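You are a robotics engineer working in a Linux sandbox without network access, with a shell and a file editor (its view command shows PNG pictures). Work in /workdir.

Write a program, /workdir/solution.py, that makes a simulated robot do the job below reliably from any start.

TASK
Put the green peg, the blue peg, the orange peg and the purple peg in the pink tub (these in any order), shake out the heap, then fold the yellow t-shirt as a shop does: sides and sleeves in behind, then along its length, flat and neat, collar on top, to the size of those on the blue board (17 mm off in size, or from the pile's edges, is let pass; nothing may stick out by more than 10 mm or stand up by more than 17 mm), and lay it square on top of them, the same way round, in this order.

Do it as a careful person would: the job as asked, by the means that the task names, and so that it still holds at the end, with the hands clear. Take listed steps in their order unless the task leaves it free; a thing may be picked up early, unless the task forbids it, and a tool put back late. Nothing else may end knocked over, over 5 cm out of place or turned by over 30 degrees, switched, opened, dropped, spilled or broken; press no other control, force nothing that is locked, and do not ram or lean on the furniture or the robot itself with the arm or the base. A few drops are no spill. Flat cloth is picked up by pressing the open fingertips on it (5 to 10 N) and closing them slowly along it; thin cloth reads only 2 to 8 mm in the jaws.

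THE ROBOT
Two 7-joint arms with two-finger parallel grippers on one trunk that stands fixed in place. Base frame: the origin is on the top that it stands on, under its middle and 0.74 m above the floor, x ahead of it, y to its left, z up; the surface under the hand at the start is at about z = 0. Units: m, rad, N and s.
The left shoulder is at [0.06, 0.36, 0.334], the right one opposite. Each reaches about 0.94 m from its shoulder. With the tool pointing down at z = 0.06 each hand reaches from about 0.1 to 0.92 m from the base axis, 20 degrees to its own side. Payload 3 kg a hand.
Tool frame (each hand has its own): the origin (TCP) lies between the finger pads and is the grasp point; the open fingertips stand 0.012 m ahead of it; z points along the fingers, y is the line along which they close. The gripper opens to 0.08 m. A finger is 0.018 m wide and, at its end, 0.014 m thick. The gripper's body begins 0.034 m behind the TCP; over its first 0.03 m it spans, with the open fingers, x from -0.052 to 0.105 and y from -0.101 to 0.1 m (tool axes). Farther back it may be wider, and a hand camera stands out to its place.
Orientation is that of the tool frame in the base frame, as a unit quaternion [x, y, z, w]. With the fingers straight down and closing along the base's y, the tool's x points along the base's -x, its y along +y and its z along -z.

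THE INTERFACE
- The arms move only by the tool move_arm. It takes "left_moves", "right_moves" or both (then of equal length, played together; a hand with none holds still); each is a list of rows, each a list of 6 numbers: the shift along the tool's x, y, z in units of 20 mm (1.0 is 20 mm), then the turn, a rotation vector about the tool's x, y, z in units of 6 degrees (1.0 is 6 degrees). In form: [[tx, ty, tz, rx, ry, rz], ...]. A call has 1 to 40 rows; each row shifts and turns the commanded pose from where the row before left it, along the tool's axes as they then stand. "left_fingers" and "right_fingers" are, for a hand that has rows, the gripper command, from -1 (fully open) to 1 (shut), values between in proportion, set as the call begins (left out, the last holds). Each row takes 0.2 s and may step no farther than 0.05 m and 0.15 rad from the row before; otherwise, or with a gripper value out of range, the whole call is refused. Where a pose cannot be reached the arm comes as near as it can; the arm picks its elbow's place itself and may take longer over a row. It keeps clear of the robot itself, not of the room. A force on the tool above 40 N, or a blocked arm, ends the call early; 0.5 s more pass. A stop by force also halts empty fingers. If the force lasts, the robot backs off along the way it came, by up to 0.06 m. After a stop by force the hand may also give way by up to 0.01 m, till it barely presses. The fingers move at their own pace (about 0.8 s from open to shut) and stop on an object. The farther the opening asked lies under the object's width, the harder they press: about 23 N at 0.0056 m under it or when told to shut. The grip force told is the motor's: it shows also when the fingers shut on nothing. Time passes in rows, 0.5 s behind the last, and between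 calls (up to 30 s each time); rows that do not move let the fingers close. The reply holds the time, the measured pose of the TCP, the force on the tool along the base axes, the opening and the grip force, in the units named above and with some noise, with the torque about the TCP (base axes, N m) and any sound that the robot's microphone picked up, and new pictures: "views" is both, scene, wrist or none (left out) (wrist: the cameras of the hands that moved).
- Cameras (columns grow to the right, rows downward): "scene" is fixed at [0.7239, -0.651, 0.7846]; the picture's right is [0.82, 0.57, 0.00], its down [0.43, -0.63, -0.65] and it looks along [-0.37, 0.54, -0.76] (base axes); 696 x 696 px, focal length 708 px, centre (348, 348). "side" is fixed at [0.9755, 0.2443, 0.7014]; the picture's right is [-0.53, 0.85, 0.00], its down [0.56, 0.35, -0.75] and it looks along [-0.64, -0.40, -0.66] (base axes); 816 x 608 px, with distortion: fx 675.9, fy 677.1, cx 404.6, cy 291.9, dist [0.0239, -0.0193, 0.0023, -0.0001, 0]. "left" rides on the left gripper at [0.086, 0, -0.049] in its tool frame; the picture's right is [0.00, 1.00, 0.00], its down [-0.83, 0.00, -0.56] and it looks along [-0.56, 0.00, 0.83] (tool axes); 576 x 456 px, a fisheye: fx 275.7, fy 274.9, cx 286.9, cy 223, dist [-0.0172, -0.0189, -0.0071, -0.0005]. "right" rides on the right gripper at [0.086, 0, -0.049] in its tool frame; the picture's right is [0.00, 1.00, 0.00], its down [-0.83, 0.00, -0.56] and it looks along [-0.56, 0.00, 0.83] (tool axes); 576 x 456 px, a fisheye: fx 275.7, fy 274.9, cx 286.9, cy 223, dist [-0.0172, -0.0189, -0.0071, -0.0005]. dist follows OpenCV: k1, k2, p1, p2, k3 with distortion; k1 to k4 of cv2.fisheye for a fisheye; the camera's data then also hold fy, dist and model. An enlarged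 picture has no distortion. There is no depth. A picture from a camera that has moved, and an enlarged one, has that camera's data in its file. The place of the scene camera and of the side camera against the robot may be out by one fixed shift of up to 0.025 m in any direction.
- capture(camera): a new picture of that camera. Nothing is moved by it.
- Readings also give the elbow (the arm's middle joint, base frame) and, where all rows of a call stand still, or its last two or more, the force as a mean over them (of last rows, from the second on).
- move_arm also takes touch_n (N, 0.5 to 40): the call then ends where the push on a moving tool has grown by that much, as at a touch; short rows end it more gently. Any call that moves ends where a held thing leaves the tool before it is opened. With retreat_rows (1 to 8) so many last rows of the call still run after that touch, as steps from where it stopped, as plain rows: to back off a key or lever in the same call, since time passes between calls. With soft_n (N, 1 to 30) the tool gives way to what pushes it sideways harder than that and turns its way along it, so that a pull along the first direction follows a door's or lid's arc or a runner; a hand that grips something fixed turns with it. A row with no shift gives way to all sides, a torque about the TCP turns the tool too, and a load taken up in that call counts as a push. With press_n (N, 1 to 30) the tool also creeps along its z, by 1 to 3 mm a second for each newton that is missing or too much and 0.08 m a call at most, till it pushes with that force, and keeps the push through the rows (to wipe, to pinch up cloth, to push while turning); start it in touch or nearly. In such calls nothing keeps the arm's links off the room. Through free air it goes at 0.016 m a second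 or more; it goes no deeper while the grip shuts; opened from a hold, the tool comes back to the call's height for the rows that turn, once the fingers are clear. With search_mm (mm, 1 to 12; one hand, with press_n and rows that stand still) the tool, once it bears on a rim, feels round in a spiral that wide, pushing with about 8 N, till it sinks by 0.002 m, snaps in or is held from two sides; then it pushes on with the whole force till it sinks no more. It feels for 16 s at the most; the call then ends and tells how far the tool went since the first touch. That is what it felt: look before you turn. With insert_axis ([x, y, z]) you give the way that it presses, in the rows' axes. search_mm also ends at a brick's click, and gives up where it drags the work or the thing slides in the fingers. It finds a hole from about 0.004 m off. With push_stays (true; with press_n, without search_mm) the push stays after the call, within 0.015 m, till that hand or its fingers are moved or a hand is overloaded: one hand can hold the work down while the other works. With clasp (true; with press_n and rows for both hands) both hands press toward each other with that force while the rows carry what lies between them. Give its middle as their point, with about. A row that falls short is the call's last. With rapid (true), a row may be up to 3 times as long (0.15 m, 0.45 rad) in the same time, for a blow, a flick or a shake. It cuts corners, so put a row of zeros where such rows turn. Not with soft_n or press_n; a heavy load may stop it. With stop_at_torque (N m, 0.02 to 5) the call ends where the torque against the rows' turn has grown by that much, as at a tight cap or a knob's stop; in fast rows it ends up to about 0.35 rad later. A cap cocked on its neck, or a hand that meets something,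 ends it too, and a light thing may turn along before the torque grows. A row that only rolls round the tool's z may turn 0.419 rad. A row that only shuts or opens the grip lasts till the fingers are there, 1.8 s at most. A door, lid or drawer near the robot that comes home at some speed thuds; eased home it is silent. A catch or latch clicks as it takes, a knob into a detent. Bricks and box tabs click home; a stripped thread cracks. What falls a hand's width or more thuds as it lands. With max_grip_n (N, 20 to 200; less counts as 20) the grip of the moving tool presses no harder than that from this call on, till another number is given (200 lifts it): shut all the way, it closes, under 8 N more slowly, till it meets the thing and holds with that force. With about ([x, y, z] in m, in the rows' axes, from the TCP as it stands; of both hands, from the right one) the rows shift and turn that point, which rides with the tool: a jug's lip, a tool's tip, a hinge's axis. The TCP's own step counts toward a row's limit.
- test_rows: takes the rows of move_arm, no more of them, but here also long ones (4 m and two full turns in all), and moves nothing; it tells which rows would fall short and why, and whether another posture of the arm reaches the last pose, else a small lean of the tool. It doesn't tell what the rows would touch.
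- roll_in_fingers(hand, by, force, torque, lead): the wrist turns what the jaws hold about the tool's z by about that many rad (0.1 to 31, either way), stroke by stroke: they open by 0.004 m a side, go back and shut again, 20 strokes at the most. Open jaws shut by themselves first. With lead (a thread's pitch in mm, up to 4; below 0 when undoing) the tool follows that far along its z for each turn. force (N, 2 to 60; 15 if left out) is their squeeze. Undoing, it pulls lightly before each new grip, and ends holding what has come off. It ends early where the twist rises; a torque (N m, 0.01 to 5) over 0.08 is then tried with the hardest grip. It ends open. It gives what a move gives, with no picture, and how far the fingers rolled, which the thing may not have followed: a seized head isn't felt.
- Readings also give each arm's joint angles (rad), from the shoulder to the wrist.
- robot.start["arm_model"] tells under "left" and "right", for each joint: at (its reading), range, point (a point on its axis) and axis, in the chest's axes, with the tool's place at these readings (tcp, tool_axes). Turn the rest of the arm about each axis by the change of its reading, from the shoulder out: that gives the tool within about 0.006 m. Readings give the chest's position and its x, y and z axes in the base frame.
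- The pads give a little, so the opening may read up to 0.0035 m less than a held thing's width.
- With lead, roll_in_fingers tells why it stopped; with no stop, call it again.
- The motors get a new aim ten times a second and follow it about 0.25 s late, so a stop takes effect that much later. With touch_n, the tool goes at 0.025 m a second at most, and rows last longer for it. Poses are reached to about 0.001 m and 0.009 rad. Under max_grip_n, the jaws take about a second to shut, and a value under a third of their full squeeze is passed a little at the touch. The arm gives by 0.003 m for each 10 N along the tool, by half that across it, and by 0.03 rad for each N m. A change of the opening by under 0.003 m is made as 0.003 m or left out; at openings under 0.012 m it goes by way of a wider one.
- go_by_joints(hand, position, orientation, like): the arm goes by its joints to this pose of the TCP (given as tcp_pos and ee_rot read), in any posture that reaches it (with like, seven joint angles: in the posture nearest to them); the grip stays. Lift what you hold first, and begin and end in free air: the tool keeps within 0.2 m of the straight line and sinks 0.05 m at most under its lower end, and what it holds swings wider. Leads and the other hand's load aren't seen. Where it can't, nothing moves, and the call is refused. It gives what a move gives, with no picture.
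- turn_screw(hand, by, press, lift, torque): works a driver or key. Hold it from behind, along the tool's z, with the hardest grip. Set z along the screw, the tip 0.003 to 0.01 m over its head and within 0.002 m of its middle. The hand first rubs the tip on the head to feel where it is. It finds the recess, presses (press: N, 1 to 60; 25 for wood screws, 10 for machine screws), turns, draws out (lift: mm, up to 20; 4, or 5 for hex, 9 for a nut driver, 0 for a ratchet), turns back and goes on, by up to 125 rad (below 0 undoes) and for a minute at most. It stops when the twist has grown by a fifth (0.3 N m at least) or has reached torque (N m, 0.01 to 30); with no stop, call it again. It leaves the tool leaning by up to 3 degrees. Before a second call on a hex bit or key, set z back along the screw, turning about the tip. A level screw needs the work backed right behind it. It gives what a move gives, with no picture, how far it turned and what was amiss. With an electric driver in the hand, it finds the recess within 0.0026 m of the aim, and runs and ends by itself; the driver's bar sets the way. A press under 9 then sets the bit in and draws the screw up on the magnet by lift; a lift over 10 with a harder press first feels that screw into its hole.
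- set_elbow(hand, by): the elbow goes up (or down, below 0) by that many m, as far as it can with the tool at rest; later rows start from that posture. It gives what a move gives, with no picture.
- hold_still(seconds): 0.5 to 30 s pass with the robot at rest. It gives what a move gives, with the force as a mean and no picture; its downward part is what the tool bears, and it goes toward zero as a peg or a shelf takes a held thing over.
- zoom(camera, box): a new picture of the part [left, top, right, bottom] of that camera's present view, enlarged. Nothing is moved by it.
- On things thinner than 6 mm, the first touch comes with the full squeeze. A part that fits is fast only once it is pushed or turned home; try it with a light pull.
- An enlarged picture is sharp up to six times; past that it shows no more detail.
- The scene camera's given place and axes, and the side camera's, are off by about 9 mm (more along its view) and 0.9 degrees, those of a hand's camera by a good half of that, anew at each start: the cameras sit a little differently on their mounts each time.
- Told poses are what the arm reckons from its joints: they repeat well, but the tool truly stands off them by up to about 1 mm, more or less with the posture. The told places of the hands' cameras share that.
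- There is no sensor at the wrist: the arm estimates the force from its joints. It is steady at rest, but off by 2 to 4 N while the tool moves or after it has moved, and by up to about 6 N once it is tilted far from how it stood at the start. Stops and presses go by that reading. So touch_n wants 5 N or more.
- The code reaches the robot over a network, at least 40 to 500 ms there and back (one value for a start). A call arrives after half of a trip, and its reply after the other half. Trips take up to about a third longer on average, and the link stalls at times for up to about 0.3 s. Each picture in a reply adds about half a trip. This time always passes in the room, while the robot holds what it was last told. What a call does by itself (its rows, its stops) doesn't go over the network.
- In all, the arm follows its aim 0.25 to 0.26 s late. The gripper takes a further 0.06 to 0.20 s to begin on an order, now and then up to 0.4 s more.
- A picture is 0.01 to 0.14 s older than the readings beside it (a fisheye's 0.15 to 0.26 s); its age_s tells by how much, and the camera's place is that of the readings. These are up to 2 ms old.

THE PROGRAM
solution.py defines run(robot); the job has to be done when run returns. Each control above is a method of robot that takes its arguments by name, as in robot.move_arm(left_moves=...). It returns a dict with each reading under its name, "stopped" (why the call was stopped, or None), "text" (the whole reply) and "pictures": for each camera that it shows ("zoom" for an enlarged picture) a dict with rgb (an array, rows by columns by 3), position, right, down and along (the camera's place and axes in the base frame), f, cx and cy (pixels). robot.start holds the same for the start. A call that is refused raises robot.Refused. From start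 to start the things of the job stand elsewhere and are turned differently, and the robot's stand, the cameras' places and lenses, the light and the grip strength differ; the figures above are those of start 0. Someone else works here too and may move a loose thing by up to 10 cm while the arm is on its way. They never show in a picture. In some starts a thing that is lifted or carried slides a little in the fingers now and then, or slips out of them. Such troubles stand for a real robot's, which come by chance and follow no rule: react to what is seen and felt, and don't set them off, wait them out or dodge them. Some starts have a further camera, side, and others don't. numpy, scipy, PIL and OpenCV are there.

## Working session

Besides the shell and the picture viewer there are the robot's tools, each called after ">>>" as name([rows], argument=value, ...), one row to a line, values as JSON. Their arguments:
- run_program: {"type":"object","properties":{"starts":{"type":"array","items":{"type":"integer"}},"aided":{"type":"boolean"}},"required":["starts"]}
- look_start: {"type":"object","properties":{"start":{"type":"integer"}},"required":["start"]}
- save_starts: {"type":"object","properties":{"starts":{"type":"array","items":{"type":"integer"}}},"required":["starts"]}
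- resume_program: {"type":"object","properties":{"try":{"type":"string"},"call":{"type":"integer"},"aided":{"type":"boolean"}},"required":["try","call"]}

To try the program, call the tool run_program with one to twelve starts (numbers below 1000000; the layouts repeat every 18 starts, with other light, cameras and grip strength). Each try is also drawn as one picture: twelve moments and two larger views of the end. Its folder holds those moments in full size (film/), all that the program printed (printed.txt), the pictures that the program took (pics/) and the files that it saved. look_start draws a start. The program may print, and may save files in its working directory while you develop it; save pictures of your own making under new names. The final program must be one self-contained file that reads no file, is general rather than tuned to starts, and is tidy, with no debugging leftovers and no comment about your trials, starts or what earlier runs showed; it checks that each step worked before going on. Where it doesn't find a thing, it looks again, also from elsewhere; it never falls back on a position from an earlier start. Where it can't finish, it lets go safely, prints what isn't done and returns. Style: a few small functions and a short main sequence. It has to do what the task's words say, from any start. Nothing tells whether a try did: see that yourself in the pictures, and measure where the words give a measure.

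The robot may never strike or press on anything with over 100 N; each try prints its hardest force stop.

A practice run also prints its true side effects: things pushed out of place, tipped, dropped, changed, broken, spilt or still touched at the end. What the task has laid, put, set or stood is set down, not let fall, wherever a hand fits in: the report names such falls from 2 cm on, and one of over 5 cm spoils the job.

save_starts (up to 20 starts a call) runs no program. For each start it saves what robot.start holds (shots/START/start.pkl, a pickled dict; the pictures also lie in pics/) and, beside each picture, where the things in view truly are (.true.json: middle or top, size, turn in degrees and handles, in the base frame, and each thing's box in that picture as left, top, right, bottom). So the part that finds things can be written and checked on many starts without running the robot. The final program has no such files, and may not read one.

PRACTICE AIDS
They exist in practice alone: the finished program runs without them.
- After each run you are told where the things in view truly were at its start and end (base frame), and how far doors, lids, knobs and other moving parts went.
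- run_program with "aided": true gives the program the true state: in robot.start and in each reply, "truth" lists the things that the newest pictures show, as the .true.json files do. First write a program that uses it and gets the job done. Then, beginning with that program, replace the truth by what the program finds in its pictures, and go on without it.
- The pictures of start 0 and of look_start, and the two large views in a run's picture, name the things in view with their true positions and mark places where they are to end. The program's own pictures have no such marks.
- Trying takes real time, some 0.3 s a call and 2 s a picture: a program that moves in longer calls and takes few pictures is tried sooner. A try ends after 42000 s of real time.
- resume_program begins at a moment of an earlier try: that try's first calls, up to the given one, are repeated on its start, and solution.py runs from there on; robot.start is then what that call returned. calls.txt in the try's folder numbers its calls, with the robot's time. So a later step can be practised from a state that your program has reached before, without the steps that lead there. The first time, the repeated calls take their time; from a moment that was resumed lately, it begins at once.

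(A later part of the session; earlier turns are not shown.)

```bash
cd /workdir; cat src/p6_cloth.py; cat dev/log.py; cat dev/x1.py
```

```text
# ---------------------------------------------------------------- handling cloth

BODY, LENGTH, ARMS_SPAN = 0.312, 0.41, 0.39  # a t-shirt's rough measures, to plan room for it
PINCH_Z = 0.0135
K = dict(gap=0.04, lean=0, sweep_z=0.02, hem_bite=0.035, side_z=0.0135)


def cloth_in(view, grid, z=0.004):
    """The yellow shirt on a grid, its print included."""
    found = blobs(opened(view.shows(grid, z, "yellow") == 1, 1), 1500)
    if not found:
        raise Trouble("the shirt isn't in sight")
    return ndimage.binary_fill_holes(closed(found[0], 3))


class Outline:
    """The shirt's outline, measured along an axis from collar to hem and across it to the left."""

    def __init__(self, view, middle, yaw, z=0.004):
        self.view, self.z, self.yaw = view, z, yaw
        grid = grid_about(middle, 0.32, yaw)
        self.points = grid[cloth_in(view, grid, z)]
        self.middle = self.points.mean(0)
        self.turn_to(yaw)

    def turn_to(self, yaw):
        self.yaw, self.axes = yaw, heading(np.array([yaw, yaw + 90]))
        self.along, self.across = self.axes @ self.points.T

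    def place(self, along, across):
        return np.array([along, across]) @ self.axes

    def ends(self, across, width=0.012):
        """Where the cloth begins and ends along the axis, on a line beside it."""
        band = self.along[abs(self.across - across) < width / 2]
        if len(band) == 0:
            raise Trouble("the shirt isn't where it was laid")
        return np.array([band.min(), band.max()])

    def sides(self, first, last):
        """Stations along the axis, and the right and left edges there."""
        stations = np.arange(first, last, 0.01)
        bands = [self.across[abs(self.along - station) < 0.003] for station in stations]
        if min(map(len, bands)) == 0:
            raise Trouble("the shirt isn't where it was laid")
        return stations, np.array([[band.min(), band.max()] for band in bands])

    def square_up(self, near, far, weights=(0.5, 0.5)):
        """Turn the axis along the side edges between two distances from the hem; gives the edges."""
        for turn in (True, True, False):
            hem = np.percentile(self.along, 99)
            stations, edges = self.sides(hem - far, hem - near)
            if turn:
                self.turn_to(self.yaw + np.degrees(np.arctan(np.polyfit(stations, edges @ weights, 1)[0])))
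        return np.median(edges, 0)

    def tip(self, yaw, radius=0.035):
        """The middle of the cloth round its farthest point in a direction."""
        farthest = self.points[np.argmax(self.points @ heading(yaw))]
        return self.points[norm(self.points - farthest) < radius].mean(0)


def holds_cloth(arms, hand):
    return 0.0015 < arms.opening(hand) < 0.03


def check_hold(arms, hands):
    if not all(holds_cloth(arms, hand) for hand in hands):
        raise Trouble("the cloth isn't in the fingers")


def pinch(work, ways, gap):
    """Pinch the cloth at each way's first waypoint; gives the rest of the ways, fitted to the room."""
    arms = work.arms
    ways = work.plan({hand: [raised(way[0], 0.12), *way] for hand, way in ways.items()}, upright=(1,))
    work.go({hand: way[0] for hand, way in ways.items()}, opening=gap)
    for way in ways.values():
        way[1, 2] += 0.012 * (np.cos(np.radians(way[1, 4])) - 1) + 0.009 * abs(np.sin(np.radians(way[1, 4])))
    arms.follow({hand: [way[1] + [0, 0, rise, 0, 0, 0] for rise in (0.03, 0.01, 0.003, 0)] for hand, way in ways.items()})
    arms.follow({hand: [way[1]] for hand, way in ways.items()}, opening=0, max_grip_n=25)
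    check_hold(arms, ways)
    return {hand: way[2:] for hand, way in ways.items()}


def part(ways, first, last=None):
    return {hand: way[first:last] for hand, way in ways.items()}


def lay_down(arms, ways, opening=0.016):
    """Follow the ways to the third last waypoint, open there, and stroke the held edge flat on the way out."""
    arms.follow(part(ways, 0, -2), step=0.04)
    check_hold(arms, ways)
    arms.follow(part(ways, -3, -2), opening=opening)
    arms.follow(part(ways, -2, -1), step=0.012)
    arms.follow({hand: [way[-2] + [0, 0, 0.03, 0, 0, 0], way[-1]] for hand, way in ways.items()})


def laying(end, travel, drop, yaw, floor=0.0, lean=0.0, z=0.02):
    """Waypoints that lay cloth which hangs by drop so that the fingers finish at end, stroke it, and rise."""
    off = np.radians(travel - yaw)
    tilt = lean * np.array([np.cos(off), -np.sin(off)])
    way = [pose_at(end - heading(travel) * (h - z), floor + h, yaw) for h in np.linspace(drop, 0.06, 3 if drop > 0.2 else 2)]
    beyond = end + 0.045 * heading(travel)
    return way + [pose_at(end, floor + z, yaw, *tilt), pose_at(beyond, floor + z, yaw, *tilt), pose_at(beyond, floor + 0.12, yaw)]


def near(yaw, other):
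    """The same line of closing, counted nearest to another."""
    return other + wrap(2 * (yaw - other)) / 2


def shake(arms, yaw):
    """Flick what hangs between the hands to and fro."""
    offsets = [np.r_[out * heading(yaw), up, 0, 0, 0] for out, up in
               ((0.055, 0.045), (-0.045, 0), (0.055, 0.045), (-0.045, 0), (0.035, 0.04), (0, 0), (0, 0), (0, 0))]
    arms.play({hand: arms.pose(hand) + offsets for hand in HANDS}, rapid=True)
    check_hold(arms, HANDS)


# ---------------------------------------------------------------- shaking out

SIDES = {"left": 1, "right": -1}
SHIRT = np.array([[along, side * across] for side in (1, -1) for along, across in
                  [(0, 0), (0, 0.08), (0, 0.156), (-0.06, 0.156), (-0.12, 0.156), (-0.18, 0.156), (-0.25, 0.2),
                   (-0.31, 0.21), (-0.36, 0.13), (-0.41, 0.04), (-0.15, 0.06), (-0.3, 0.08)]])
STANCES = [((-0.44, 0.14, 0.5), (-0.44, -0.14, 0.5)), ((0, 0.14, 0.02), (0, -0.14, 0.02)),
           ((0, 0.095, 0.02), (-0.37, 0.095, 0.02)), ((0, -0.095, 0.02), (-0.37, -0.095, 0.02))]


def choose_site(table):
    """The hem's middle and the axis of the place with the most room for the flat shirt, in reach of both hands."""
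    hems, best = TABLE[::3, ::3][table.room[::3, ::3] > 0.01], []
    for yaw in range(-10, 91, 5):
        axes = heading(np.array([yaw, yaw + 90]))
        score = table.read(table.room, hems[:, None] + SHIRT @ axes).min(1).clip(None, 0.06)
        top = np.argsort(-score)[:400]
        for stance in STANCES:
            poses = {hand: np.c_[hems[top] + place[:2] @ axes, np.tile([place[2], 0, 0, 0], (len(top), 1))]
                     for hand, place in zip(HANDS, np.array(stance))}
            for hand, pose in poses.items():
                pose[:, 3] = bearing(pose[:, :2] - SHOULDER[hand][:2]) + WRIST_MIDDLE[hand]
                score[top] = np.min([score[top], reach_margin(hand, pose) + 0.03, norm(pose[:, :2]) - 0.15], 0)
            score[top] = np.minimum(score[top], arms_apart(poses) + 0.03)
        best.append((score[top].max(), yaw, hems[top[score[top].argmax()]]))
    return max(best, key=lambda entry: entry[0])[:0:-1]


def pull_out(work, heap):
    """Draw the heap's end toward the left hand; gives where the heap's middle and its long axis then lie."""
    yaw = bearing(np.linalg.eigh(np.cov(heap.points.T))[1][:, 1])
    yaw = near(yaw, bearing(SHOULDER["left"][:2] - heap.middle))
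    tip = heap.tip(yaw)
    ends = grid_about(tip, 0.3, cell=0.01).reshape(-1, 2)
    ends = ends[(abs(norm(ends - tip) - 0.24) < 0.02) & (norm(ends - heap.tip(yaw + 180)) > 0.35)]
    score = [work.table.read(work.table.room, tip + (ends - tip) * share) - 0.05 for share in (0.5, 0.75, 1)]
    for hand in HANDS:
        out = norm(ends - SHOULDER[hand][:2])
        score += [0.76 - out, out - 0.27]
    end = ends[np.argmax(np.min(score, 0))]
    drawn = yaw + wrap(bearing(end - heap.middle) - yaw)
    way = [pose_at(tip, PINCH_Z, yaw), pose_at(tip, 0.06, yaw), pose_at((tip + end) / 2, 0.12, (yaw + drawn) / 2),
           pose_at(end - 0.03 * heading(drawn), 0.06, drawn), pose_at(end, 0.024, drawn),
           pose_at(end + 0.03 * heading(drawn), 0.024, drawn), pose_at(end + 0.03 * heading(drawn), 0.12, drawn)]
    hand = min(HANDS, key=lambda hand: fitted(work.table, {hand: way}, (0,))[1])
    lay_down(work.arms, pinch(work, {hand: way}, 0.05), 0.04)
    return (end + heap.tip(yaw + 180)) / 2, bearing(end - heap.tip(yaw + 180))


def spread(work, drawn, hem, yaw):
    """Lift the shirt by its two ends, stretch it, shake it, and lay it down toward the robot."""
    arms, ways, across = work.arms, {}, heading(yaw + 90)
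    for hand, side in SIDES.items():
        tip = drawn.tip(drawn.yaw + 90 - 90 * side)
        start = yaw + 90 + wrap(drawn.yaw - yaw - 90)
        line = hem + side * across * ARMS_SPAN / 2
        held = line - side * across * 0.03 - 0.2 * heading(yaw)
        ways[hand] = [pose_at(tip, PINCH_Z, start), pose_at(tip, 0.2, start), pose_at(0.7 * tip + 0.3 * held, 0.45, 0.7 * start + 0.3 * (yaw + 90)),
                      pose_at(held, 0.46, yaw + 90), *laying(line - 0.31 * heading(yaw), yaw + 180, 0.37, yaw + 90, z=0.04)]
        ways[hand][-2][:2] = ways[hand][-1][:2] = ways[hand][-3][:2]
    ways = pinch(work, ways, 0.05)
    arms.follow(part(ways, 0, 3))
    check_hold(arms, HANDS)
    arms.follow({hand: [way[2] + np.r_[SIDES[hand] * 0.08 * across, 0, 0, 0, 0]] for hand, way in ways.items()}, step=0.01, touch_n=5)
    span = (arms.pose("left") - arms.pose("right"))[:2] @ across - 0.015
    for hand, way in ways.items():
        way[2:, :2] += np.outer(SIDES[hand] * span / 2 - (way[2:, :2] - hem) @ across, across)
    arms.follow(part(ways, 2, 3))
    shake(arms, yaw)
    lay_down(arms, part(ways, 3), 0.06)


def lay_flat(work, shirt, hem, yaw):
    """Lift the shirt by its hem's corners, shake it, and lay it out with the collar toward the robot."""
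    arms, ways, grips = work.arms, {}, {}
    edges = shirt.square_up(0.02, 0.14)
    for hand, side in SIDES.items():
        across = edges[(side + 1) // 2] - side * 0.014
        grips[hand] = shirt.place(shirt.ends(across - side * 0.008)[1] - K["hem_bite"] + 0.0225, across)
    span = norm(grips["left"] - grips["right"]) - 0.003
    for hand, side in SIDES.items():
        end = hem + side * heading(yaw + 90) * span / 2 - K["hem_bite"] * heading(yaw)
        ways[hand] = [pose_at(grips[hand], PINCH_Z, shirt.yaw + 90), pose_at(grips[hand] - 0.12 * shirt.axes[0], 0.25, shirt.yaw + 90),
                      pose_at(end - 0.22 * heading(yaw), 0.5, yaw + 90), *laying(end, yaw, 0.47, yaw + 90, lean=K["lean"], z=K["sweep_z"])]
    ways = pinch(work, ways, 0.045)
    arms.follow(part(ways, 0, 2))
    shake(arms, yaw)
    lay_down(arms, part(ways, 2))


# ---------------------------------------------------------------- folding

def fold_under(work, grips, outward, drop, yaw, gap, z, pinch_z=PINCH_Z):
    """Lift the cloth on a line, so that what lies beyond it hangs, and lay it back with that part underneath."""
    ways = {}
    for hand, grip in grips.items():
        way = laying(grip - (gap / 2 - 0.003) * heading(outward), outward, drop, yaw, lean=K["lean"], z=z)
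        ways[hand] = [pose_at(grip, pinch_z, yaw), pose_at(grip - 0.015 * heading(outward), 0.06, yaw), *way]
    lay_down(work.arms, pinch(work, ways, gap))


def fold_side(work, shirt, across, side):
    """Fold what lies beyond a line along the shirt in behind."""
    shoulder, hem = shirt.ends(across)
    grips = {"left": shirt.place(hem - 0.014, across), "right": shirt.place(shoulder + 0.02, across)}
    fold_under(work, grips, shirt.yaw + 90 * side, 0.16, shirt.yaw, K["gap"], K["sweep_z"] + 0.003, K["side_z"])


def fold_length(work, strip, length):
    """Fold what lies more than a length from the collar in behind."""
    line = np.percentile(strip.along, 0.1) + length
    edges = np.median(strip.sides(line - 0.02, line + 0.02)[1], 0)
    grips = {"left": strip.place(line, edges[1] - 0.014), "right": strip.place(line, edges[0] + 0.014)}
    fold_under(work, grips, strip.yaw, strip.along.max() - line + 0.03, strip.yaw + 90, 0.045, K["sweep_z"] + 0.012, PINCH_Z + 0.002)


def stack(work, packet, pile):
    """Lift the folded shirt by the middle of its fold and lay it on the pile."""
    across = np.median(packet.sides(*np.percentile(packet.along, [30, 90]))[1].mean(1))
    collar, fold = np.percentile(packet.along, 0.1), packet.ends(across)[1]
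    grip, yaw = packet.place(fold - 0.012, across), packet.yaw + wrap(pile.yaw - packet.yaw) + 90
    end = pile.middle + ((fold - collar) / 2 - 0.03) * heading(pile.yaw)
    way = [pose_at(grip, PINCH_Z + 0.006, packet.yaw + 90), pose_at(grip - 0.03 * packet.axes[0], 0.1, packet.yaw + 90),
           pose_at(grip - 0.16 * packet.axes[0], 0.33, packet.yaw + 90),
           pose_at(end - 0.12 * heading(pile.yaw) - 0.12 * packet.axes[1], 0.33, yaw),
           *laying(end, pile.yaw, fold - collar + 0.01, yaw, pile.top, K["lean"], K["sweep_z"] + 0.012)]
    hand = min(HANDS, key=lambda hand: fitted(work.table, {hand: way}, (0,))[1])
    lay_down(work.arms, pinch(work, {hand: way}, 0.055), 0.025)


def do_shirt(work, views):
    work.arms.table = Table(views)
    pile = Pile(views)
    work.table.mark(pile)
    hem, yaw = choose_site(work.table)
    middle = TABLE[blobs(covered(views, TABLE, 0.02, "yellow"))[0]].mean(0)
    middle, line = pull_out(work, Outline(work.look(middle, 0.2, 0.45), middle, 0))
    spread(work, Outline(work.look(middle), middle, line), hem, yaw)
    middle = hem - 0.2 * heading(yaw)
    lay_flat(work, Outline(work.look(middle), middle, yaw), hem, yaw)
    shirt = Outline(work.look(middle), middle, yaw)
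    fold_side(work, shirt, shirt.square_up(0.03, 0.2).mean() + 0.092, 1)
    shirt = Outline(work.look(middle), middle, shirt.yaw)
    fold_side(work, shirt, shirt.square_up(0.03, 0.33, (0, 1))[1] - 0.184, -1)
    strip = Outline(work.look(middle), middle, shirt.yaw)
    strip.square_up(0.03, 0.33)
    fold_length(work, strip, 0.222)
    packet = Outline(work.look(middle), middle, strip.yaw, 0.01)
    packet.square_up(0.02, 0.17)
    pile = Pile(views + [work.look(pile.middle, 0.2, 0.42)])
    stack(work, packet, pile)
    work.look(pile.middle, 0.2, 0.42)


def run(robot):
    work = Work(robot)
    do_shirt(work, put_pegs_away(work))


# ---- dev: logging
import os, sys, time, pickle, traceback
START = int(os.getcwd().split('start')[-1]) if 'start' in os.getcwd() else 0
LOG = open('log.txt', 'w'); T0 = time.time(); DEV = dict(n=0, shots=True)
def log(*a): print(*a, file=LOG, flush=True)
def stack_names(): return '/'.join([f.name for f in traceback.extract_stack() if f.filename == __file__ or 'solution' in f.filename][2:-2][-4:])
def shirt_truth(r):
    for t in r.get('truth') or []:
        if t['name'] == 'yellow t-shirt': return {k: v for k, v in t.items() if k not in ('name', 'box')}
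class Spy:
    def __init__(s, robot): s.r, s.start, s.Refused = robot, robot.start, robot.Refused
    def __getattr__(s, name):
        def call(**k):
            DEV['n'] += 1; where = stack_names()
            if DEV['shots'] and name == 'move_arm' and k.get('views') == 'none' and ('max_grip_n' in k or 'rapid' in k or DEV.pop('snap', 0)): k['views'] = 'both'
            try: r = getattr(s.r, name)(**k)
            except s.Refused as e: log(DEV['n'], name, where, 'REFUSED', e); raise
            line = f"{DEV['n']} {name} {where} t={r.get('time')} real={time.time() - T0:.0f} {r.get('stopped') or ''}"
            for h in HANDS:
                if h + '_moves' in k or name == 'set_elbow':
                    e = (Rotation.from_quat(r[h + '_ee_rot']) * DOWN.inv()).as_euler('ZYX', degrees=True).round().astype(int).tolist()
                    line += f" | {h[0]}{len(k.get(h + '_moves', []))} {r[h + '_tcp_pos']} {e} F{r[h + '_force']} g{r[h + '_finger_gap']} {r[h + '_grip_force']} el{np.round(r[h + '_elbow'], 2).tolist()}"
            log(line)
            extra = [l for l in r.get('text', '').split('\n') if l and l.split(':')[0].split('_')[-1] not in ('time', 'pos', 'rot', 'force', 'torque', 'gap', 'joint angles', 'elbow', 'chest position', 'chest axes', 'mean force') and 'joints allow' not in l]
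            if extra: log('      ', extra)
            if r.get('pictures') and shirt_truth(r) and 'peg' not in where and 'survey' not in where:
                DEV['truth'] = shirt_truth(r); log('      SHIRT', DEV['truth'])
            return r
        return call
_look = Work.look
def look_saved(s, middle, *a, **k):
    v = _look(s, middle, *a, **k); t = DEV.get('truth') or {}
    pickle.dump((v.picture, v.hand, v.tool.as_quat(), s.eyes.error, s.eyes.table_colour, middle, t), open(f"look{DEV['n']:03d}.pkl", 'wb'))
    return v
Work.look = look_saved
_plan = Work.plan
def plan_logged(s, ways, upright=()):
    W, lack = fitted(s.table, ways, upright); log('   PLAN lack %.3f' % lack)
    for h in W: log('      ', h, [[*q[:3].round(3).tolist(), *q[3:].round().astype(int).tolist()] for q in W[h]])
    return W
Work.plan = plan_logged
_lay = lay_down
def lay_snapped(arms, ways, *a, **k):
    if DEV['shots']:
        z = next(iter(ways.values()))[:-2, 2]; top = max([i for i in range(len(z)) if z[i] > z.max() - 0.045])
        DEV['snap'] = 1; arms.follow(part(ways, 0, top + 1), step=0.04); ways = part(ways, top + 1); DEV['snap'] = 1
    return _lay(arms, ways, *a, **k)
lay_down = lay_snapped
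_run = run
def run(robot):
    K.update(VARIANTS.get(START, {})); log(K)
    try: (MAIN or _run)(Spy(robot))
    except Exception as e:
        log(traceback.format_exc()); print('STOP', DEV['n'], repr(e), [f.name for f in traceback.extract_tb(e.__traceback__)][2:])
    print('calls', DEV['n'], 'real %.0f' % (time.time() - T0))
MAIN = None; VARIANTS = {}
VARIANTS = {126: dict(gap=.04, lean=0, sweep_z=.02, hem_bite=.035), 128: dict(gap=.055, lean=0, sweep_z=.017, hem_bite=.026),
            132: dict(gap=.03, lean=0, sweep_z=.017, hem_bite=.02), 133: dict(gap=.04, lean=25, sweep_z=.023, hem_bite=.035),
            135: dict(gap=.055, lean=25, sweep_z=.023, hem_bite=.026), 127: dict(gap=.04, lean=0, sweep_z=.024, hem_bite=.026, side_z=.012)}
```

View /workdir/start0/pics/000_scene.png

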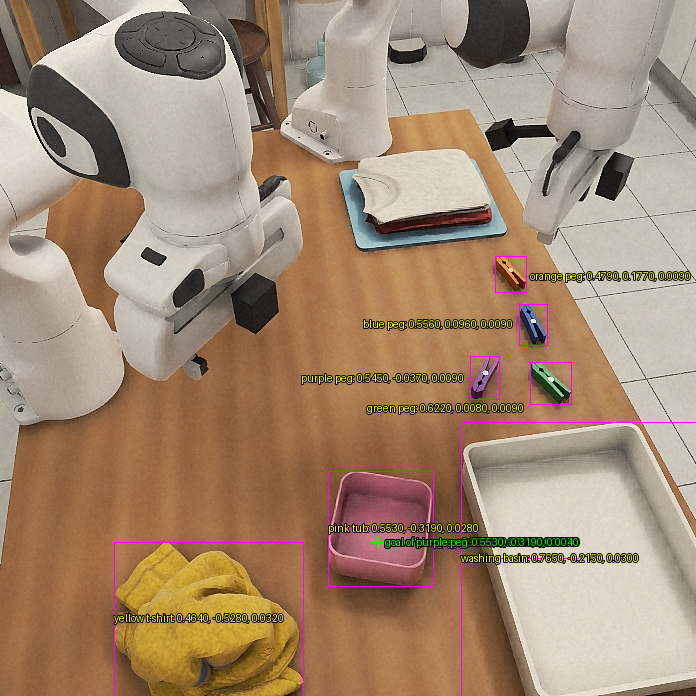

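```bash
cd /workdir; ls runs/011_start135 runs/011_start135/film runs/011_start135/pics | head -120; cat dev/dry.py dev/synth.py dev/use.py dev/looks.py dev/lay.py; nproc
```

```text
runs/011_start135:
calls.txt
film
film.png
log.txt
look038.pkl
look048.pkl
look062.pkl
look074.pkl
look084.pkl
look094.pkl
pics
printed.txt
solution.py

runs/011_start135/film:
00_0s.png
01_50s.png
02_69s.png
03_92s.png
04_126s.png
05_147s.png
06_171s.png
07_192s.png
08_222s.png
09_254s.png
10_279s.png
11_304s.png

runs/011_start135/pics:
000_left.json
000_left.png
000_right.json
000_right.png
000_scene.json
000_scene.png
000_side.json
000_side.png
001_left.json
001_left.png
001_right.json
001_right.png
002_left.json
002_left.png
002_right.json
002_right.png
004_left.json
004_left.png
004_right.json
004_right.png
005_left.json
005_left.png
005_right.json
005_right.png
007_left.json
007_left.png
007_right.json
007_right.png
008_left.json
008_left.png
008_right.json
008_right.png
012_right.json
012_right.png
018_left.json
018_left.png
018_right.json
018_right.png
022_right.json
022_right.png
028_left.json
028_left.png
028_right.json
028_right.png
032_right.json
032_right.png
038_left.json
038_left.png
038_right.json
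038_right.png
042_right.json
042_right.png
047_left.json
047_left.png
047_right.json
047_right.png
049_left.json
049_left.png
049_right.json
049_right.png
050_left.json
050_left.png
050_right.json
050_right.png
052_left.json
052_left.png
052_right.json
052_right.png
054_zoom.json
054_zoom.png
057_right.json
057_right.png
057_scene.json
057_scene.png
058_right.json
058_right.png
058_scene.json
058_scene.png
059_right.json
059_right.png
059_scene.json
059_scene.png
063_left.json
063_left.png
063_right.json
063_right.png
065_zoom.json
065_zoom.png
069_left.json
069_left.png
import use
from use import *
exec(open('synth.py').read(),use.__dict__)
class Robot:
    class Refused(Exception): pass
    def __init__(s,start): s.start=s.r=dict(start); s.n=0; s.t=0
    def move_arm(s,**k):
        s.n+=1; r=s.r=dict(s.r); m=3 if k.get('rapid') else 1
        L=[len(k[h+'_moves']) for h in HANDS if h+'_moves' in k]; assert len(set(L))==1 and 1<=L[0]<=40,L
        for h in HANDS:
            p,R=np.array(r[h+'_tcp_pos']),Rotation.from_quat(r[h+'_ee_rot']); bad=None
            for i,row in enumerate(k.get(h+'_moves',[])[:(5 if 'touch_n' in k else 40)]):
                t,w=np.array(row[:3])*0.02,np.radians(np.array(row[3:])*6)
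                assert norm(t)<=0.05*m and norm(w)<=0.15*m,('step',s.n,h,i,t,w)
                p=p+R.apply(t); R=R*Rotation.from_rotvec(w); q=unwound(h,np.r_[p,(R*DOWN.inv()).as_euler('ZYX',degrees=True)])[None]
                mm=[reach_margin(h,q)[0]+0.012,body_margin(q)[0]+0.015,s.work.table.headroom(q)[0]+0.002]
                if min(mm)<0 and (bad is None or min(mm)<bad[0]): bad=(round(min(mm),3),int(np.argmin(mm)),i,q[0].round(2).tolist())
            if bad: print('   !!',s.n,sys._getframe(3).f_code.co_name,sys._getframe(4).f_code.co_name,h,bad)
            r[h+'_tcp_pos']=p; r[h+'_ee_rot']=R.as_quat()
            if h+'_fingers' in k: r[h+'_finger_gap']=max(0.004,0.04*(1-k[h+'_fingers']))
        s.t+=0.2*L[0]+0.8; return r
    def zoom(s,**k): return {'pictures':{'zoom':s.r['pictures']['left']}}
only=[int(a) for a in sys.argv[1:] if a.isdigit()]; verbose='v' in sys.argv
for a in sys.argv[1:]:
    if '=' in a: K[a.split('=')[0]]=eval(a.split('=')[1])
keep={k:use.__dict__[k] for k in('choose_site','pull_out')}; init=Outline.__init__; look=Work.look; plan=Work.plan
for n,S,T in surveys():
    if only and n%18 not in only: continue
    use.__dict__.update(keep); Outline.__init__=init; use.synth_patch({})
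    rb=Robot(S[-1]); w=rb.work=Work(rb); V=[w.eyes.view(r,h) for r in S for h in HANDS]
    def lk(s,middle,*a):
        look(s,middle,*a); g=grid_about(middle,0.15,0,0.01); return min(V,key=lambda v:np.isnan(v.shows(g,0,'table')).mean()*5+norm(v.mount()[0][:2]-middle))
    def pl(s,ways,upright=()):
        W,lack=fitted(s.table,ways,upright); name=sys._getframe(2).f_code.co_name
        if verbose or lack>0.002: print('  ',name,'lack %.3f'%lack,{h:[tuple(q[3:].round().astype(int).tolist()) for q in W[h]] for h in W} if verbose else '')
        return W
    Work.look=lk; Work.plan=pl; w.arms.table=Table(V); tub=find_tub(V)
    print(n%18,[(lambda r:(r[0][0],r[1][1,4].round(),r[1][4,4].round()))(peg_ways(w,sightings_of(V,c)[0][1:],tub,i)) for i,c in enumerate(PEGS)] if 'p' in sys.argv else '')
    try: do_shirt(w,V)
    except Trouble as e:
        import traceback; print('   TROUBLE',e,[f.name for f in traceback.extract_tb(e.__traceback__)])
    print('   calls',rb.n,'time %.0f'%rb.t)

# ---- dev: synthetic outlines for dry runs
def synth_patch(state):
    def poly(P,origin,yaw):
        P=np.array(P); g=grid_about([0,0],0.5,0); m=np.zeros(g.shape[:2],'u1')
        cv2.fillPoly(m,[((P-g[0,0])/CELL)[:,::-1].round().astype('i4')],1); return origin+g[m>0]@heading(np.array([yaw,yaw+90]))
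    sym=lambda H:H+[(a,-c) for a,c in H[::-1]]
    half=[(0,.156),(-.24,.156),(-.25,.21),(-.32,.21),(-.36,.13),(-.41,.05)]; cut=[(0,.092),(-.38,.092),(-.41,.05)]
    real=Outline.__init__; cs=choose_site; po=pull_out
    def site(t): state['site']=cs(t); return state['site']
    def pull(w,h): state['heap']=h; state['drawn']=po(w,h); return state['drawn']
    globals().update(choose_site=site,pull_out=pull,check_hold=lambda *a:None)
    def init(s,view,middle,yaw,z=0.004):
        k=state['k']=state.get('k',-1)+1; hem,ax=state['site']
        if k==0: return real(s,view,middle,yaw,z)
        if k==1:
            m,l=state['drawn']; far=state['heap'].tip(l+180); L=norm(m-far)+0.015
            s.points=poly([(L,.02),(L,-.02),(0,-.1),(-L,-.03),(-L,.03),(0,.1)],m,l)
        else: s.points=poly([sym([(0,.156),(-.25,.156),(-.27,.2),(-.3,.2)]),sym(half),cut+[(a,-c) for a,c in half[::-1]],sym(cut),sym([(-.188,.092)]+cut[1:])][k-2],hem,ax)
        s.view=view; s.middle=s.points.mean(0); s.turn_to(yaw)
    Outline.__init__=init
import sys,glob,pickle,numpy as np,cv2
sys.path.insert(0,'/workdir/dev')
exec(''.join(open(f).read() for f in sorted(glob.glob('/workdir/src/p[0-9]_*.py'))))
from lay import things,rect
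def save(n,im): cv2.imwrite(n,np.ascontiguousarray(im[...,::-1]))
def surveys():
    for f in sorted(glob.glob('/workdir/runs/010_start*/survey.pkl')):
        n=int(f.split('start')[1].split('/')[0]); S=pickle.load(open(f,'rb')); T={}
        for r in S:
            for t in r['truth']: T[t['name']]=t
        yield n,S,T
def ortho(view,grid,z): return np.nan_to_num(view.sample(view.picture['rgb'].astype('f4'),grid,z)).astype('u1')
def label(im,t):
    im=np.ascontiguousarray(im); cv2.putText(im,str(t),(3,14),0,.45,(0,0,0),3); cv2.putText(im,str(t),(3,14),0,.45,(255,255,255),1); return im
def tile(ims,cols):
    H=max(i.shape[0] for i in ims); W=max(i.shape[1] for i in ims); ims=[np.pad(i,((0,H-i.shape[0]),(0,W-i.shape[1]),(0,0))) for i in ims]
    ims+= [ims[0]*0]*(-len(ims)%cols); return np.vstack([np.hstack(ims[i:i+cols]) for i in range(0,len(ims),cols)])
from use import *
def load_look(f):
    pic,hand,q,err,tc,middle,truth=pickle.load(open(f,'rb')); e=Eyes(); e.error=err; e.table_colour=tc
    return View(e,hand,pic,Rotation.from_quat(q)),middle,truth
def looks(run): return [load_look(f) for f in sorted(glob.glob(f'/workdir/runs/{run}/look*.pkl'))]
import json,glob,numpy as np,cv2,pickle
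def things(n):
    d={}
    for f in glob.glob(f'/workdir/shots/{n}/pics/*.true.json'):
        for t in json.load(open(f))['things']: d[t['name']]=t
    for f in glob.glob('/workdir/runs/004_start*/survey.pkl'):
        if int(f.split('start')[1].split('/')[0])%18==n:
            for r in pickle.load(open(f,'rb')):
                for t in r['truth']: d[t['name']]=t
    return d
def rect(t):
    a=np.radians(t['yaw']); e=np.array([np.cos(a),np.sin(a)]); f=np.array([-e[1],e[0]]); c=np.array(t['centre'][:2]); s=t['size']
    return np.array([c+e*s[0]/2*i+f*s[1]/2*j for i,j in((1,1),(1,-1),(-1,-1),(-1,1))])
if __name__=='__main__':
    uv=lambda p:np.array([p[...,0]+p[...,1],p[...,1]-p[...,0]]).T/2**.5
    for n in range(18):
        T=things(n); s=f'{n:2d}'
        if n==5: continue
        for k in('pink tub','washing basin','laundry board'):
            if k not in T: s+=f' | {k[-5:]} ?'; continue
            q=uv(rect(T[k])); two=q[np.argsort(q[:,1])][(slice(0,2) if k[0]=='l' else slice(2,4))]; two=two[np.argsort(two[:,0])]
            s+=f" | {k[-5:]} "+' '.join(f'({a:.3f},{b:.3f})' for a,b in two)
        print(s)
2
```

```bash
cd /workdir; cut -c1-420 runs/011_start135/log.txt | tail -75
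```

```text
74 zoom do_shirt/look_saved/look t=None real=1868 
       ['1.41 times; it has an f, cx and cy of its own']
      SHIRT {'centre': [0.372, -0.065, 0.006], 'corners': [[0.629, 0.02, 0.014], [0.399, 0.204, 0.012], [0.168, -0.095, 0.005], [0.422, -0.288, 0.017]], 'top_z': 0.035, 'own_corners': [[0.628, 0.015, 0.006], [0.405, 0.199, 0.004], [0.207, -0.006, 0.001], [0.44, -0.23, 0.009]], 'lies_open': 0.91, 'neck': [0.247, -0.223, 0.002]}
   PLAN lack 0.002
       left [[0.442, 0.155, 0.12, -131, 0, 0], [0.442, 0.155, 0.014, -131, 0, 0], [0.453, 0.145, 0.06, -131, 0, 0], [0.561, 0.051, 0.16, -131, 0, 0], [0.486, 0.116, 0.06, -131, 0, 0], [0.46, 0.139, 0.026, -131, 0, -5], [0.426, 0.168, 0.026, -131, 0, -5], [0.426, 0.168, 0.12, -131, 0, 0]]
       right [[0.193, -0.133, 0.12, 49, 10, -10], [0.193, -0.133, 0.014, 49, 5, 0], [0.205, -0.143, 0.06, 49, 10, 0], [0.313, -0.237, 0.16, 49, 10, 0], [0.237, -0.171, 0.06, 49, 10, 0], [0.212, -0.149, 0.026, 49, 0, -25], [0.178, -0.12, 0.026, 49, 5, -25], [0.178, -0.12, 0.12, 49, 10, 0]]
75 move_arm pinch/go/travel/play t=244.8 real=1885  | l19 [0.4439, 0.1546, 0.1224] [-131, 0, 0] F[0.5, 0.0, 0.0] g0.0549 0.2 el[0.25, 0.52, 0.54] | r19 [0.1926, -0.1329, 0.12] [49, 10, -10] F[-0.2, -0.2, -1.2] g0.055 0.1 el[0.07, -0.37, 0.66]
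76 move_arm fold_under/pinch/follow/play t=249.0 real=1904  | l5 [0.442, 0.1545, 0.0147] [-131, 0, 0] F[0.4, 1.3, 3.1] g0.055 0.1 el[0.31, 0.5, 0.49] | r5 [0.1934, -0.1325, 0.0154] [49, 5, 0] F[-1.0, 0.5, 4.2] g0.055 0.5 el[-0.09, -0.17, 0.56]
77 move_arm fold_under/pinch/follow/play t=251.2 real=1946  | l1 [0.4413, 0.1537, 0.0147] [-131, 0, 0] F[0.0, -1.3, 6.0] g0.003 31.8 el[0.31, 0.5, 0.49] | r1 [0.1942, -0.1335, 0.0156] [49, 5, 0] F[-0.1, 1.4, 6.5] g0.0034 33.6 el[-0.09, -0.17, 0.56]
      SHIRT {'centre': [0.364, -0.06, 0.007], 'corners': [[0.618, 0.021, 0.003], [0.422, 0.187, 0.012], [0.174, -0.153, 0.005], [0.405, -0.279, 0.016]], 'top_z': 0.033, 'own_corners': [[0.618, 0.021, 0.003], [0.426, 0.182, 0.002], [0.205, -0.012, 0.001], [0.44, -0.228, 0.009]], 'lies_open': 0.84, 'neck': [0.229, -0.208, 0.002]}
78 move_arm fold_under/lay_snapped/follow/play t=254.1 real=2001  | l7 [0.5618, 0.0517, 0.1573] [-131, 0, 0] F[1.1, -0.5, -1.3] g0.003 32.5 el[0.33, 0.44, 0.5] | r7 [0.313, -0.2368, 0.1578] [49, 10, 0] F[-1.1, 0.0, -1.6] g0.0034 32.8 el[-0.08, -0.21, 0.59]
      SHIRT {'centre': [0.43, -0.118, 0.061], 'corners': [[0.622, 0.022, 0.01], [0.555, 0.069, 0.103], [0.273, -0.253, 0.028], [0.405, -0.28, 0.015]], 'top_z': 0.166, 'own_corners': [[0.622, 0.016, 0.002], [0.562, 0.059, 0.103], [0.315, -0.185, 0.021], [0.44, -0.228, 0.009]], 'lies_open': 0.33, 'neck': [0.281, -0.252, 0.065]}
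79 move_arm lay_snapped/lay_down/follow/play t=256.9 real=2049  | l8 [0.4596, 0.1401, 0.0265] [-131, 0, -5] F[1.0, -1.0, 0.0] g0.003 32.4 el[0.32, 0.49, 0.49] | r8 [0.2111, -0.1486, 0.0255] [49, 0, -25] F[-0.4, -1.5, 0.1] g0.0034 33.1 el[-0.15, -0.19, 0.52]
      SHIRT {'centre': [0.39, -0.082, 0.01], 'corners': [[0.622, 0.022, 0.01], [0.465, 0.152, 0.002], [0.198, -0.171, 0.011], [0.405, -0.28, 0.015]], 'top_z': 0.035, 'own_corners': [[0.621, 0.016, 0.003], [0.488, 0.125, 0.011], [0.299, -0.167, 0.004], [0.44, -0.228, 0.009]], 'lies_open': 0.65, 'neck': [0.244, -0.215, 0.002]}
80 move_arm lay_snapped/lay_down/follow/play t=258.9 real=2079  | l1 [0.4603, 0.1382, 0.0256] [-131, 0, -5] F[0.9, 0.2, 0.3] g0.016 0.0 el[0.32, 0.49, 0.49] | r1 [0.2113, -0.1494, 0.0252] [49, 0, -25] F[-0.1, -1.2, 0.2] g0.0163 0.0 el[-0.15, -0.19, 0.52]
81 move_arm lay_snapped/lay_down/follow/play t=260.9 real=2105  | l4 [0.4254, 0.1678, 0.0264] [-131, 0, -5] F[0.1, 0.1, -0.2] g0.016 0.0 el[0.3, 0.5, 0.5] | r4 [0.1784, -0.1191, 0.0274] [49, 5, -25] F[0.4, -1.9, -1.1] g0.0163 0.0 el[-0.13, -0.21, 0.55]
82 move_arm lay_snapped/lay_down/follow/play t=262.6 real=2119  | l5 [0.427, 0.1677, 0.12] [-131, 0, 0] F[0.2, 0.3, 0.8] g0.016 0.1 el[0.24, 0.53, 0.55] | r5 [0.1777, -0.1202, 0.1188] [49, 10, 0] F[-0.8, -0.3, -3.7] g0.0163 0.1 el[-0.08, -0.31, 0.62]
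83 move_arm look/go/travel/play t=267.2 real=2133  | l19 [0.297, 0.6595, 0.3178] [0, 0, 0] F[-0.2, -0.1, 0.2] g0.016 0.1 el[-0.16, 0.5, 0.54] | r19 [0.4757, 0.0261, 0.4221] [43, 22, 0] F[-1.8, -0.5, -2.1] g0.0163 0.1 el[0.25, -0.3, 0.59]
      SHIRT {'centre': [0.387, -0.079, 0.008], 'corners': [[0.622, 0.022, 0.01], [0.445, 0.168, 0.002], [0.178, -0.131, 0.013], [0.405, -0.28, 0.015]], 'top_z': 0.032, 'own_corners': [[0.621, 0.016, 0.003], [0.486, 0.126, 0.012], [0.299, -0.167, 0.003], [0.44, -0.228, 0.009]], 'lies_open': 0.7, 'neck': [0.235, -0.209, 0.002]}
84 zoom do_shirt/look_saved/look t=None real=2136 
       ['1.40 times; it has an f, cx and cy of its own']
      SHIRT {'centre': [0.387, -0.079, 0.008], 'corners': [[0.622, 0.022, 0.01], [0.445, 0.168, 0.002], [0.178, -0.131, 0.013], [0.405, -0.28, 0.015]], 'top_z': 0.032, 'own_corners': [[0.621, 0.016, 0.003], [0.486, 0.126, 0.012], [0.299, -0.167, 0.003], [0.44, -0.228, 0.009]], 'lies_open': 0.7, 'neck': [0.235, -0.209, 0.002]}
   PLAN lack 0.002
       left [[0.584, 0.039, 0.12, -131, 0, 0], [0.584, 0.039, 0.014, -131, 0, 0], [0.573, 0.049, 0.06, -131, 0, 0], [0.465, 0.143, 0.16, -131, 0, 0], [0.54, 0.077, 0.06, -131, 0, 0], [0.565, 0.055, 0.026, -131, 0, 5], [0.599, 0.025, 0.026, -131, 0, 5], [0.599, 0.025, 0.12, -131, 0, 0]]
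       right [[0.33, -0.252, 0.12, 49, 5, 0], [0.33, -0.252, 0.014, 49, 0, 0], [0.319, -0.242, 0.06, 49, 5, 0], [0.211, -0.148, 0.16, 49, 10, -10], [0.286, -0.214, 0.06, 49, 10, -10], [0.312, -0.236, 0.026, 49, 0, 25], [0.345, -0.266, 0.026, 49, 0, 25], [0.345, -0.266, 0.12, 49, 5, 0]]
85 move_arm pinch/go/travel/play t=274.5 real=2152  | l20 [0.5832, 0.0374, 0.1198] [-131, 0, 0] F[0.8, -0.7, -1.1] g0.055 0.0 el[0.35, 0.43, 0.47] | r20 [0.3273, -0.2535, 0.1216] [49, 6, 0] F[0.5, 0.5, -0.5] g0.0554 0.0 el[0.02, -0.28, 0.65]
86 move_arm fold_under/pinch/follow/play t=277.2 real=2166  | l5 [0.5839, 0.0397, 0.0152] [-131, 0, 0] F[0.0, 0.7, 0.8] g0.055 0.0 el[0.37, 0.41, 0.42] | r5 [0.3302, -0.2517, 0.0148] [49, 0, 0] F[-1.2, -0.6, 4.8] g0.0554 0.1 el[0.05, -0.11, 0.54]
87 move_arm fold_under/pinch/follow/play t=278.8 real=2193  | l1 [0.5846, 0.0386, 0.0149] [-131, 0, 0] F[1.6, -0.9, 4.3] g0.0141 0.6 el[0.37, 0.41, 0.42] | r1 [0.3305, -0.2517, 0.0148] [49, 0, 0] F[-1.2, 0.5, 5.6] g0.0157 0.5 el[0.05, -0.11, 0.54]
      SHIRT {'centre': [0.389, -0.082, 0.009], 'corners': [[0.61, 0.026, 0.001], [0.453, 0.165, 0.008], [0.183, -0.136, 0.006], [0.403, -0.271, 0.005]], 'top_z': 0.031, 'own_corners': [[0.61, 0.026, 0.001], [0.494, 0.119, 0.009], [0.299, -0.168, 0.002], [0.439, -0.23, 0.009]], 'lies_open': 0.66, 'neck': [0.246, -0.22, 0.002]}
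88 move_arm fold_under/lay_snapped/follow/play t=282.2 real=2260  | l7 [0.4649, 0.1426, 0.1587] [-131, 0, 0] F[0.3, 0.1, -0.2] g0.003 33.3 el[0.25, 0.53, 0.54] | r7 [0.2103, -0.1473, 0.1572] [49, 10, -10] F[0.0, -1.4, -2.2] g0.0038 31.7 el[-0.2, -0.29, 0.52]
      SHIRT {'centre': [0.329, -0.032, 0.06], 'corners': [[0.491, 0.121, 0.013], [0.451, 0.166, 0.002], [0.17, -0.17, 0.021], [0.314, -0.174, 0.002]], 'top_z': 0.167, 'own_corners': [[0.472, 0.146, 0.118], [0.491, 0.121, 0.013], [0.303, -0.17, 0.003], [0.293, -0.14, 0.037]], 'lies_open': 0.25, 'neck': [0.187, -0.167, 0.073]}
89 move_arm lay_snapped/lay_down/follow/play t=285.9 real=2335  | l9 [0.5651, 0.0557, 0.025] [-131, 0, 5] F[-0.2, -0.7, -0.4] g0.003 33.0 el[0.36, 0.44, 0.44] | r9 [0.3117, -0.2356, 0.027] [49, 0, 25] F[-2.0, 1.0, -0.2] g0.0038 31.8 el[0.12, -0.15, 0.58]
      SHIRT {'centre': [0.369, -0.066, 0.011], 'corners': [[0.576, 0.063, 0.001], [0.451, 0.166, 0.002], [0.177, -0.137, 0.01], [0.294, -0.251, 0.022]], 'top_z': 0.037, 'own_corners': [[0.554, 0.074, 0.001], [0.492, 0.12, 0.012], [0.303, -0.17, 0.002], [0.308, -0.146, 0.016]], 'lies_open': 0.5, 'neck': [0.234, -0.219, 0.002]}
90 move_arm lay_snapped/lay_down/follow/play t=287.9 real=2363  | l1 [0.565, 0.0557, 0.0259] [-131, 0, 5] F[0.5, 0.0, -1.0] g0.0162 0.1 el[0.36, 0.44, 0.44] | r1 [0.3119, -0.2363, 0.0252] [49, 0, 25] F[-2.3, -0.2, -0.9] g0.0158 0.0 el[0.12, -0.15, 0.58]
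91 move_arm lay_snapped/lay_down/follow/play t=289.4 real=2382  | l4 [0.5992, 0.0252, 0.0257] [-131, 0, 5] F[1.1, 1.0, -0.9] g0.0162 0.1 el[0.37, 0.41, 0.42] | r4 [0.345, -0.2661, 0.0262] [49, 0, 25] F[-1.4, 1.9, -1.4] g0.0158 0.1 el[0.15, -0.14, 0.56]
92 move_arm lay_snapped/lay_down/follow/play t=291.2 real=2397  | l5 [0.5996, 0.0252, 0.1205] [-131, 0, 0] F[0.2, 0.4, -0.6] g0.0162 0.1 el[0.36, 0.41, 0.46] | r5 [0.3451, -0.265, 0.1195] [49, 5, 0] F[-0.7, 0.1, -0.9] g0.0158 0.0 el[-0.03, -0.15, 0.57]
93 move_arm look/go/travel/play t=296.0 real=2411  | l20 [0.2974, 0.6586, 0.3209] [0, 0, 0] F[1.4, -0.2, 0.1] g0.0162 0.1 el[-0.15, 0.49, 0.54] | r20 [0.4751, 0.0272, 0.4215] [43, 22, 0] F[-0.6, -0.7, -1.9] g0.0158 0.0 el[0.12, -0.12, 0.55]
      SHIRT {'centre': [0.374, -0.071, 0.01], 'corners': [[0.603, 0.031, 0.011], [0.456, 0.163, 0.008], [0.178, -0.138, 0.01], [0.313, -0.261, 0.01]], 'top_z': 0.03, 'own_corners': [[0.57, 0.056, 0.002], [0.495, 0.116, 0.01], [0.303, -0.17, 0.003], [0.309, -0.146, 0.016]], 'lies_open': 0.55, 'neck': [0.236, -0.22, 0.002]}
94 zoom do_shirt/look_saved/look t=None real=2414 
       ['1.40 times; it has an f, cx and cy of its own']
      SHIRT {'centre': [0.374, -0.071, 0.01], 'corners': [[0.603, 0.031, 0.011], [0.456, 0.163, 0.008], [0.178, -0.138, 0.01], [0.313, -0.261, 0.01]], 'top_z': 0.03, 'own_corners': [[0.57, 0.056, 0.002], [0.495, 0.116, 0.01], [0.303, -0.17, 0.003], [0.309, -0.146, 0.016]], 'lies_open': 0.55, 'neck': [0.236, -0.22, 0.002]}
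   PLAN lack 0.001
       left [[0.323, -0.002, 0.12, -45, 0, 0], [0.323, -0.002, 0.016, -45, 0, 0], [0.312, -0.012, 0.06, -45, 0, 0], [0.154, -0.172, 0.256, -45, -10, 0], [0.223, -0.103, 0.158, -45, 0, 0], [0.291, -0.033, 0.06, -45, 0, 0], [0.309, -0.015, 0.035, -45, 0, -25], [0.341, 0.017, 0.035, -45, 0, -25], [0.341, 0.017, 0.12, -45, 0, 0]]
       right [[0.44, -0.117, 0.12, 135, 0, 0], [0.44, -0.117, 0.016, 135, 0, 0], [0.429, -0.128, 0.06, 135, 0, 0], [0.271, -0.288, 0.256, 135, 0, 10], [0.339, -0.219, 0.158, 135, 0, 0], [0.408, -0.149, 0.06, 135, 0, 0], [0.426, -0.131, 0.035, 135, 0, 25], [0.458, -0.099, 0.035, 135, 0, 25], [0.458, -0.099, 0.12, 135, 0, 0]]
95 move_arm pinch/go/travel/play t=303.4 real=2435  | l20 [0.3492, 0.0603, 0.1613] [-41, 0, 0] F[0.9, -0.2, -0.6] g0.0451 0.0 el[0.12, 0.33, 0.65] | r20 [0.4412, -0.1093, 0.1652] [130, 1, 0] F[-0.4, 0.3, -0.7] g0.045 0.0 el[0.07, -0.22, 0.63]
       ['left hand out of reach, approached as far as the arm can: row 17 (row 17: the arm would meet the other arm; short by 0.025 m and 0.017 rad)']
Traceback (most recent call last):
  File "solution.py", line 934, in run
    try: (MAIN or _run)(Spy(robot))
         ~~~~~~~~~~~~~~^^^^^^^^^^^^
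  File "solution.py", line 880, in run
    do_shirt(work, put_pegs_away(work))
    ~~~~~~~~^^^^^^^^^^^^^^^^^^^^^^^^^^^
  File "solution.py", line 870, in do_shirt
    fold_length(work, strip, 0.222)
    ~~~~~~~~~~~^^^^^^^^^^^^^^^^^^^^
  File "solution.py", line 837, in fold_length
    fold_under(work, grips, strip.yaw, strip.along.max() - line + 0.03, strip.yaw + 90, 0.045, K["sweep_z"] + 0.012, PINCH_Z + 0.002)
    ~~~~~~~~~~^^^^^^^^^^^^^^^^^^^^^^^^^^^^^^^^^^^^^^^^^^^^^^^^^^^^^^^^^^^^^^^^^^^^^^^^^^^^^^^^^^^^^^^^^^^^^^^^^^^^^^^^^^^^^^^^^^^^^^^
  File "solution.py", line 822, in fold_under
    lay_down(work.arms, pinch(work, ways, gap))
                        ~~~~~^^^^^^^^^^^^^^^^^
  File "solution.py", line 680, in pinch
    work.go({hand: way[0] for hand, way in ways.items()}, opening=gap)
    ~~~~~~~^^^^^^^^^^^^^^^^^^^^^^^^^^^^^^^^^^^^^^^^^^^^^^^^^^^^^^^^^^^
  File "solution.py", line 518, in go
    self.arms.travel({**PARK, **goals}, **options)
    ~~~~~~~~~~~~~~~~^^^^^^^^^^^^^^^^^^^^^^^^^^^^^^
  File "solution.py", line 212, in travel
    return self.play(paths, **options)
           ~~~~~~~~~^^^^^^^^^^^^^^^^^^
  File "solution.py", line 194, in play
    raise Trouble(f"a move fell short: {self.state['stopped'] or 'out of reach'}")
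<run_path>.Trouble: a move fell short: out of reach
```

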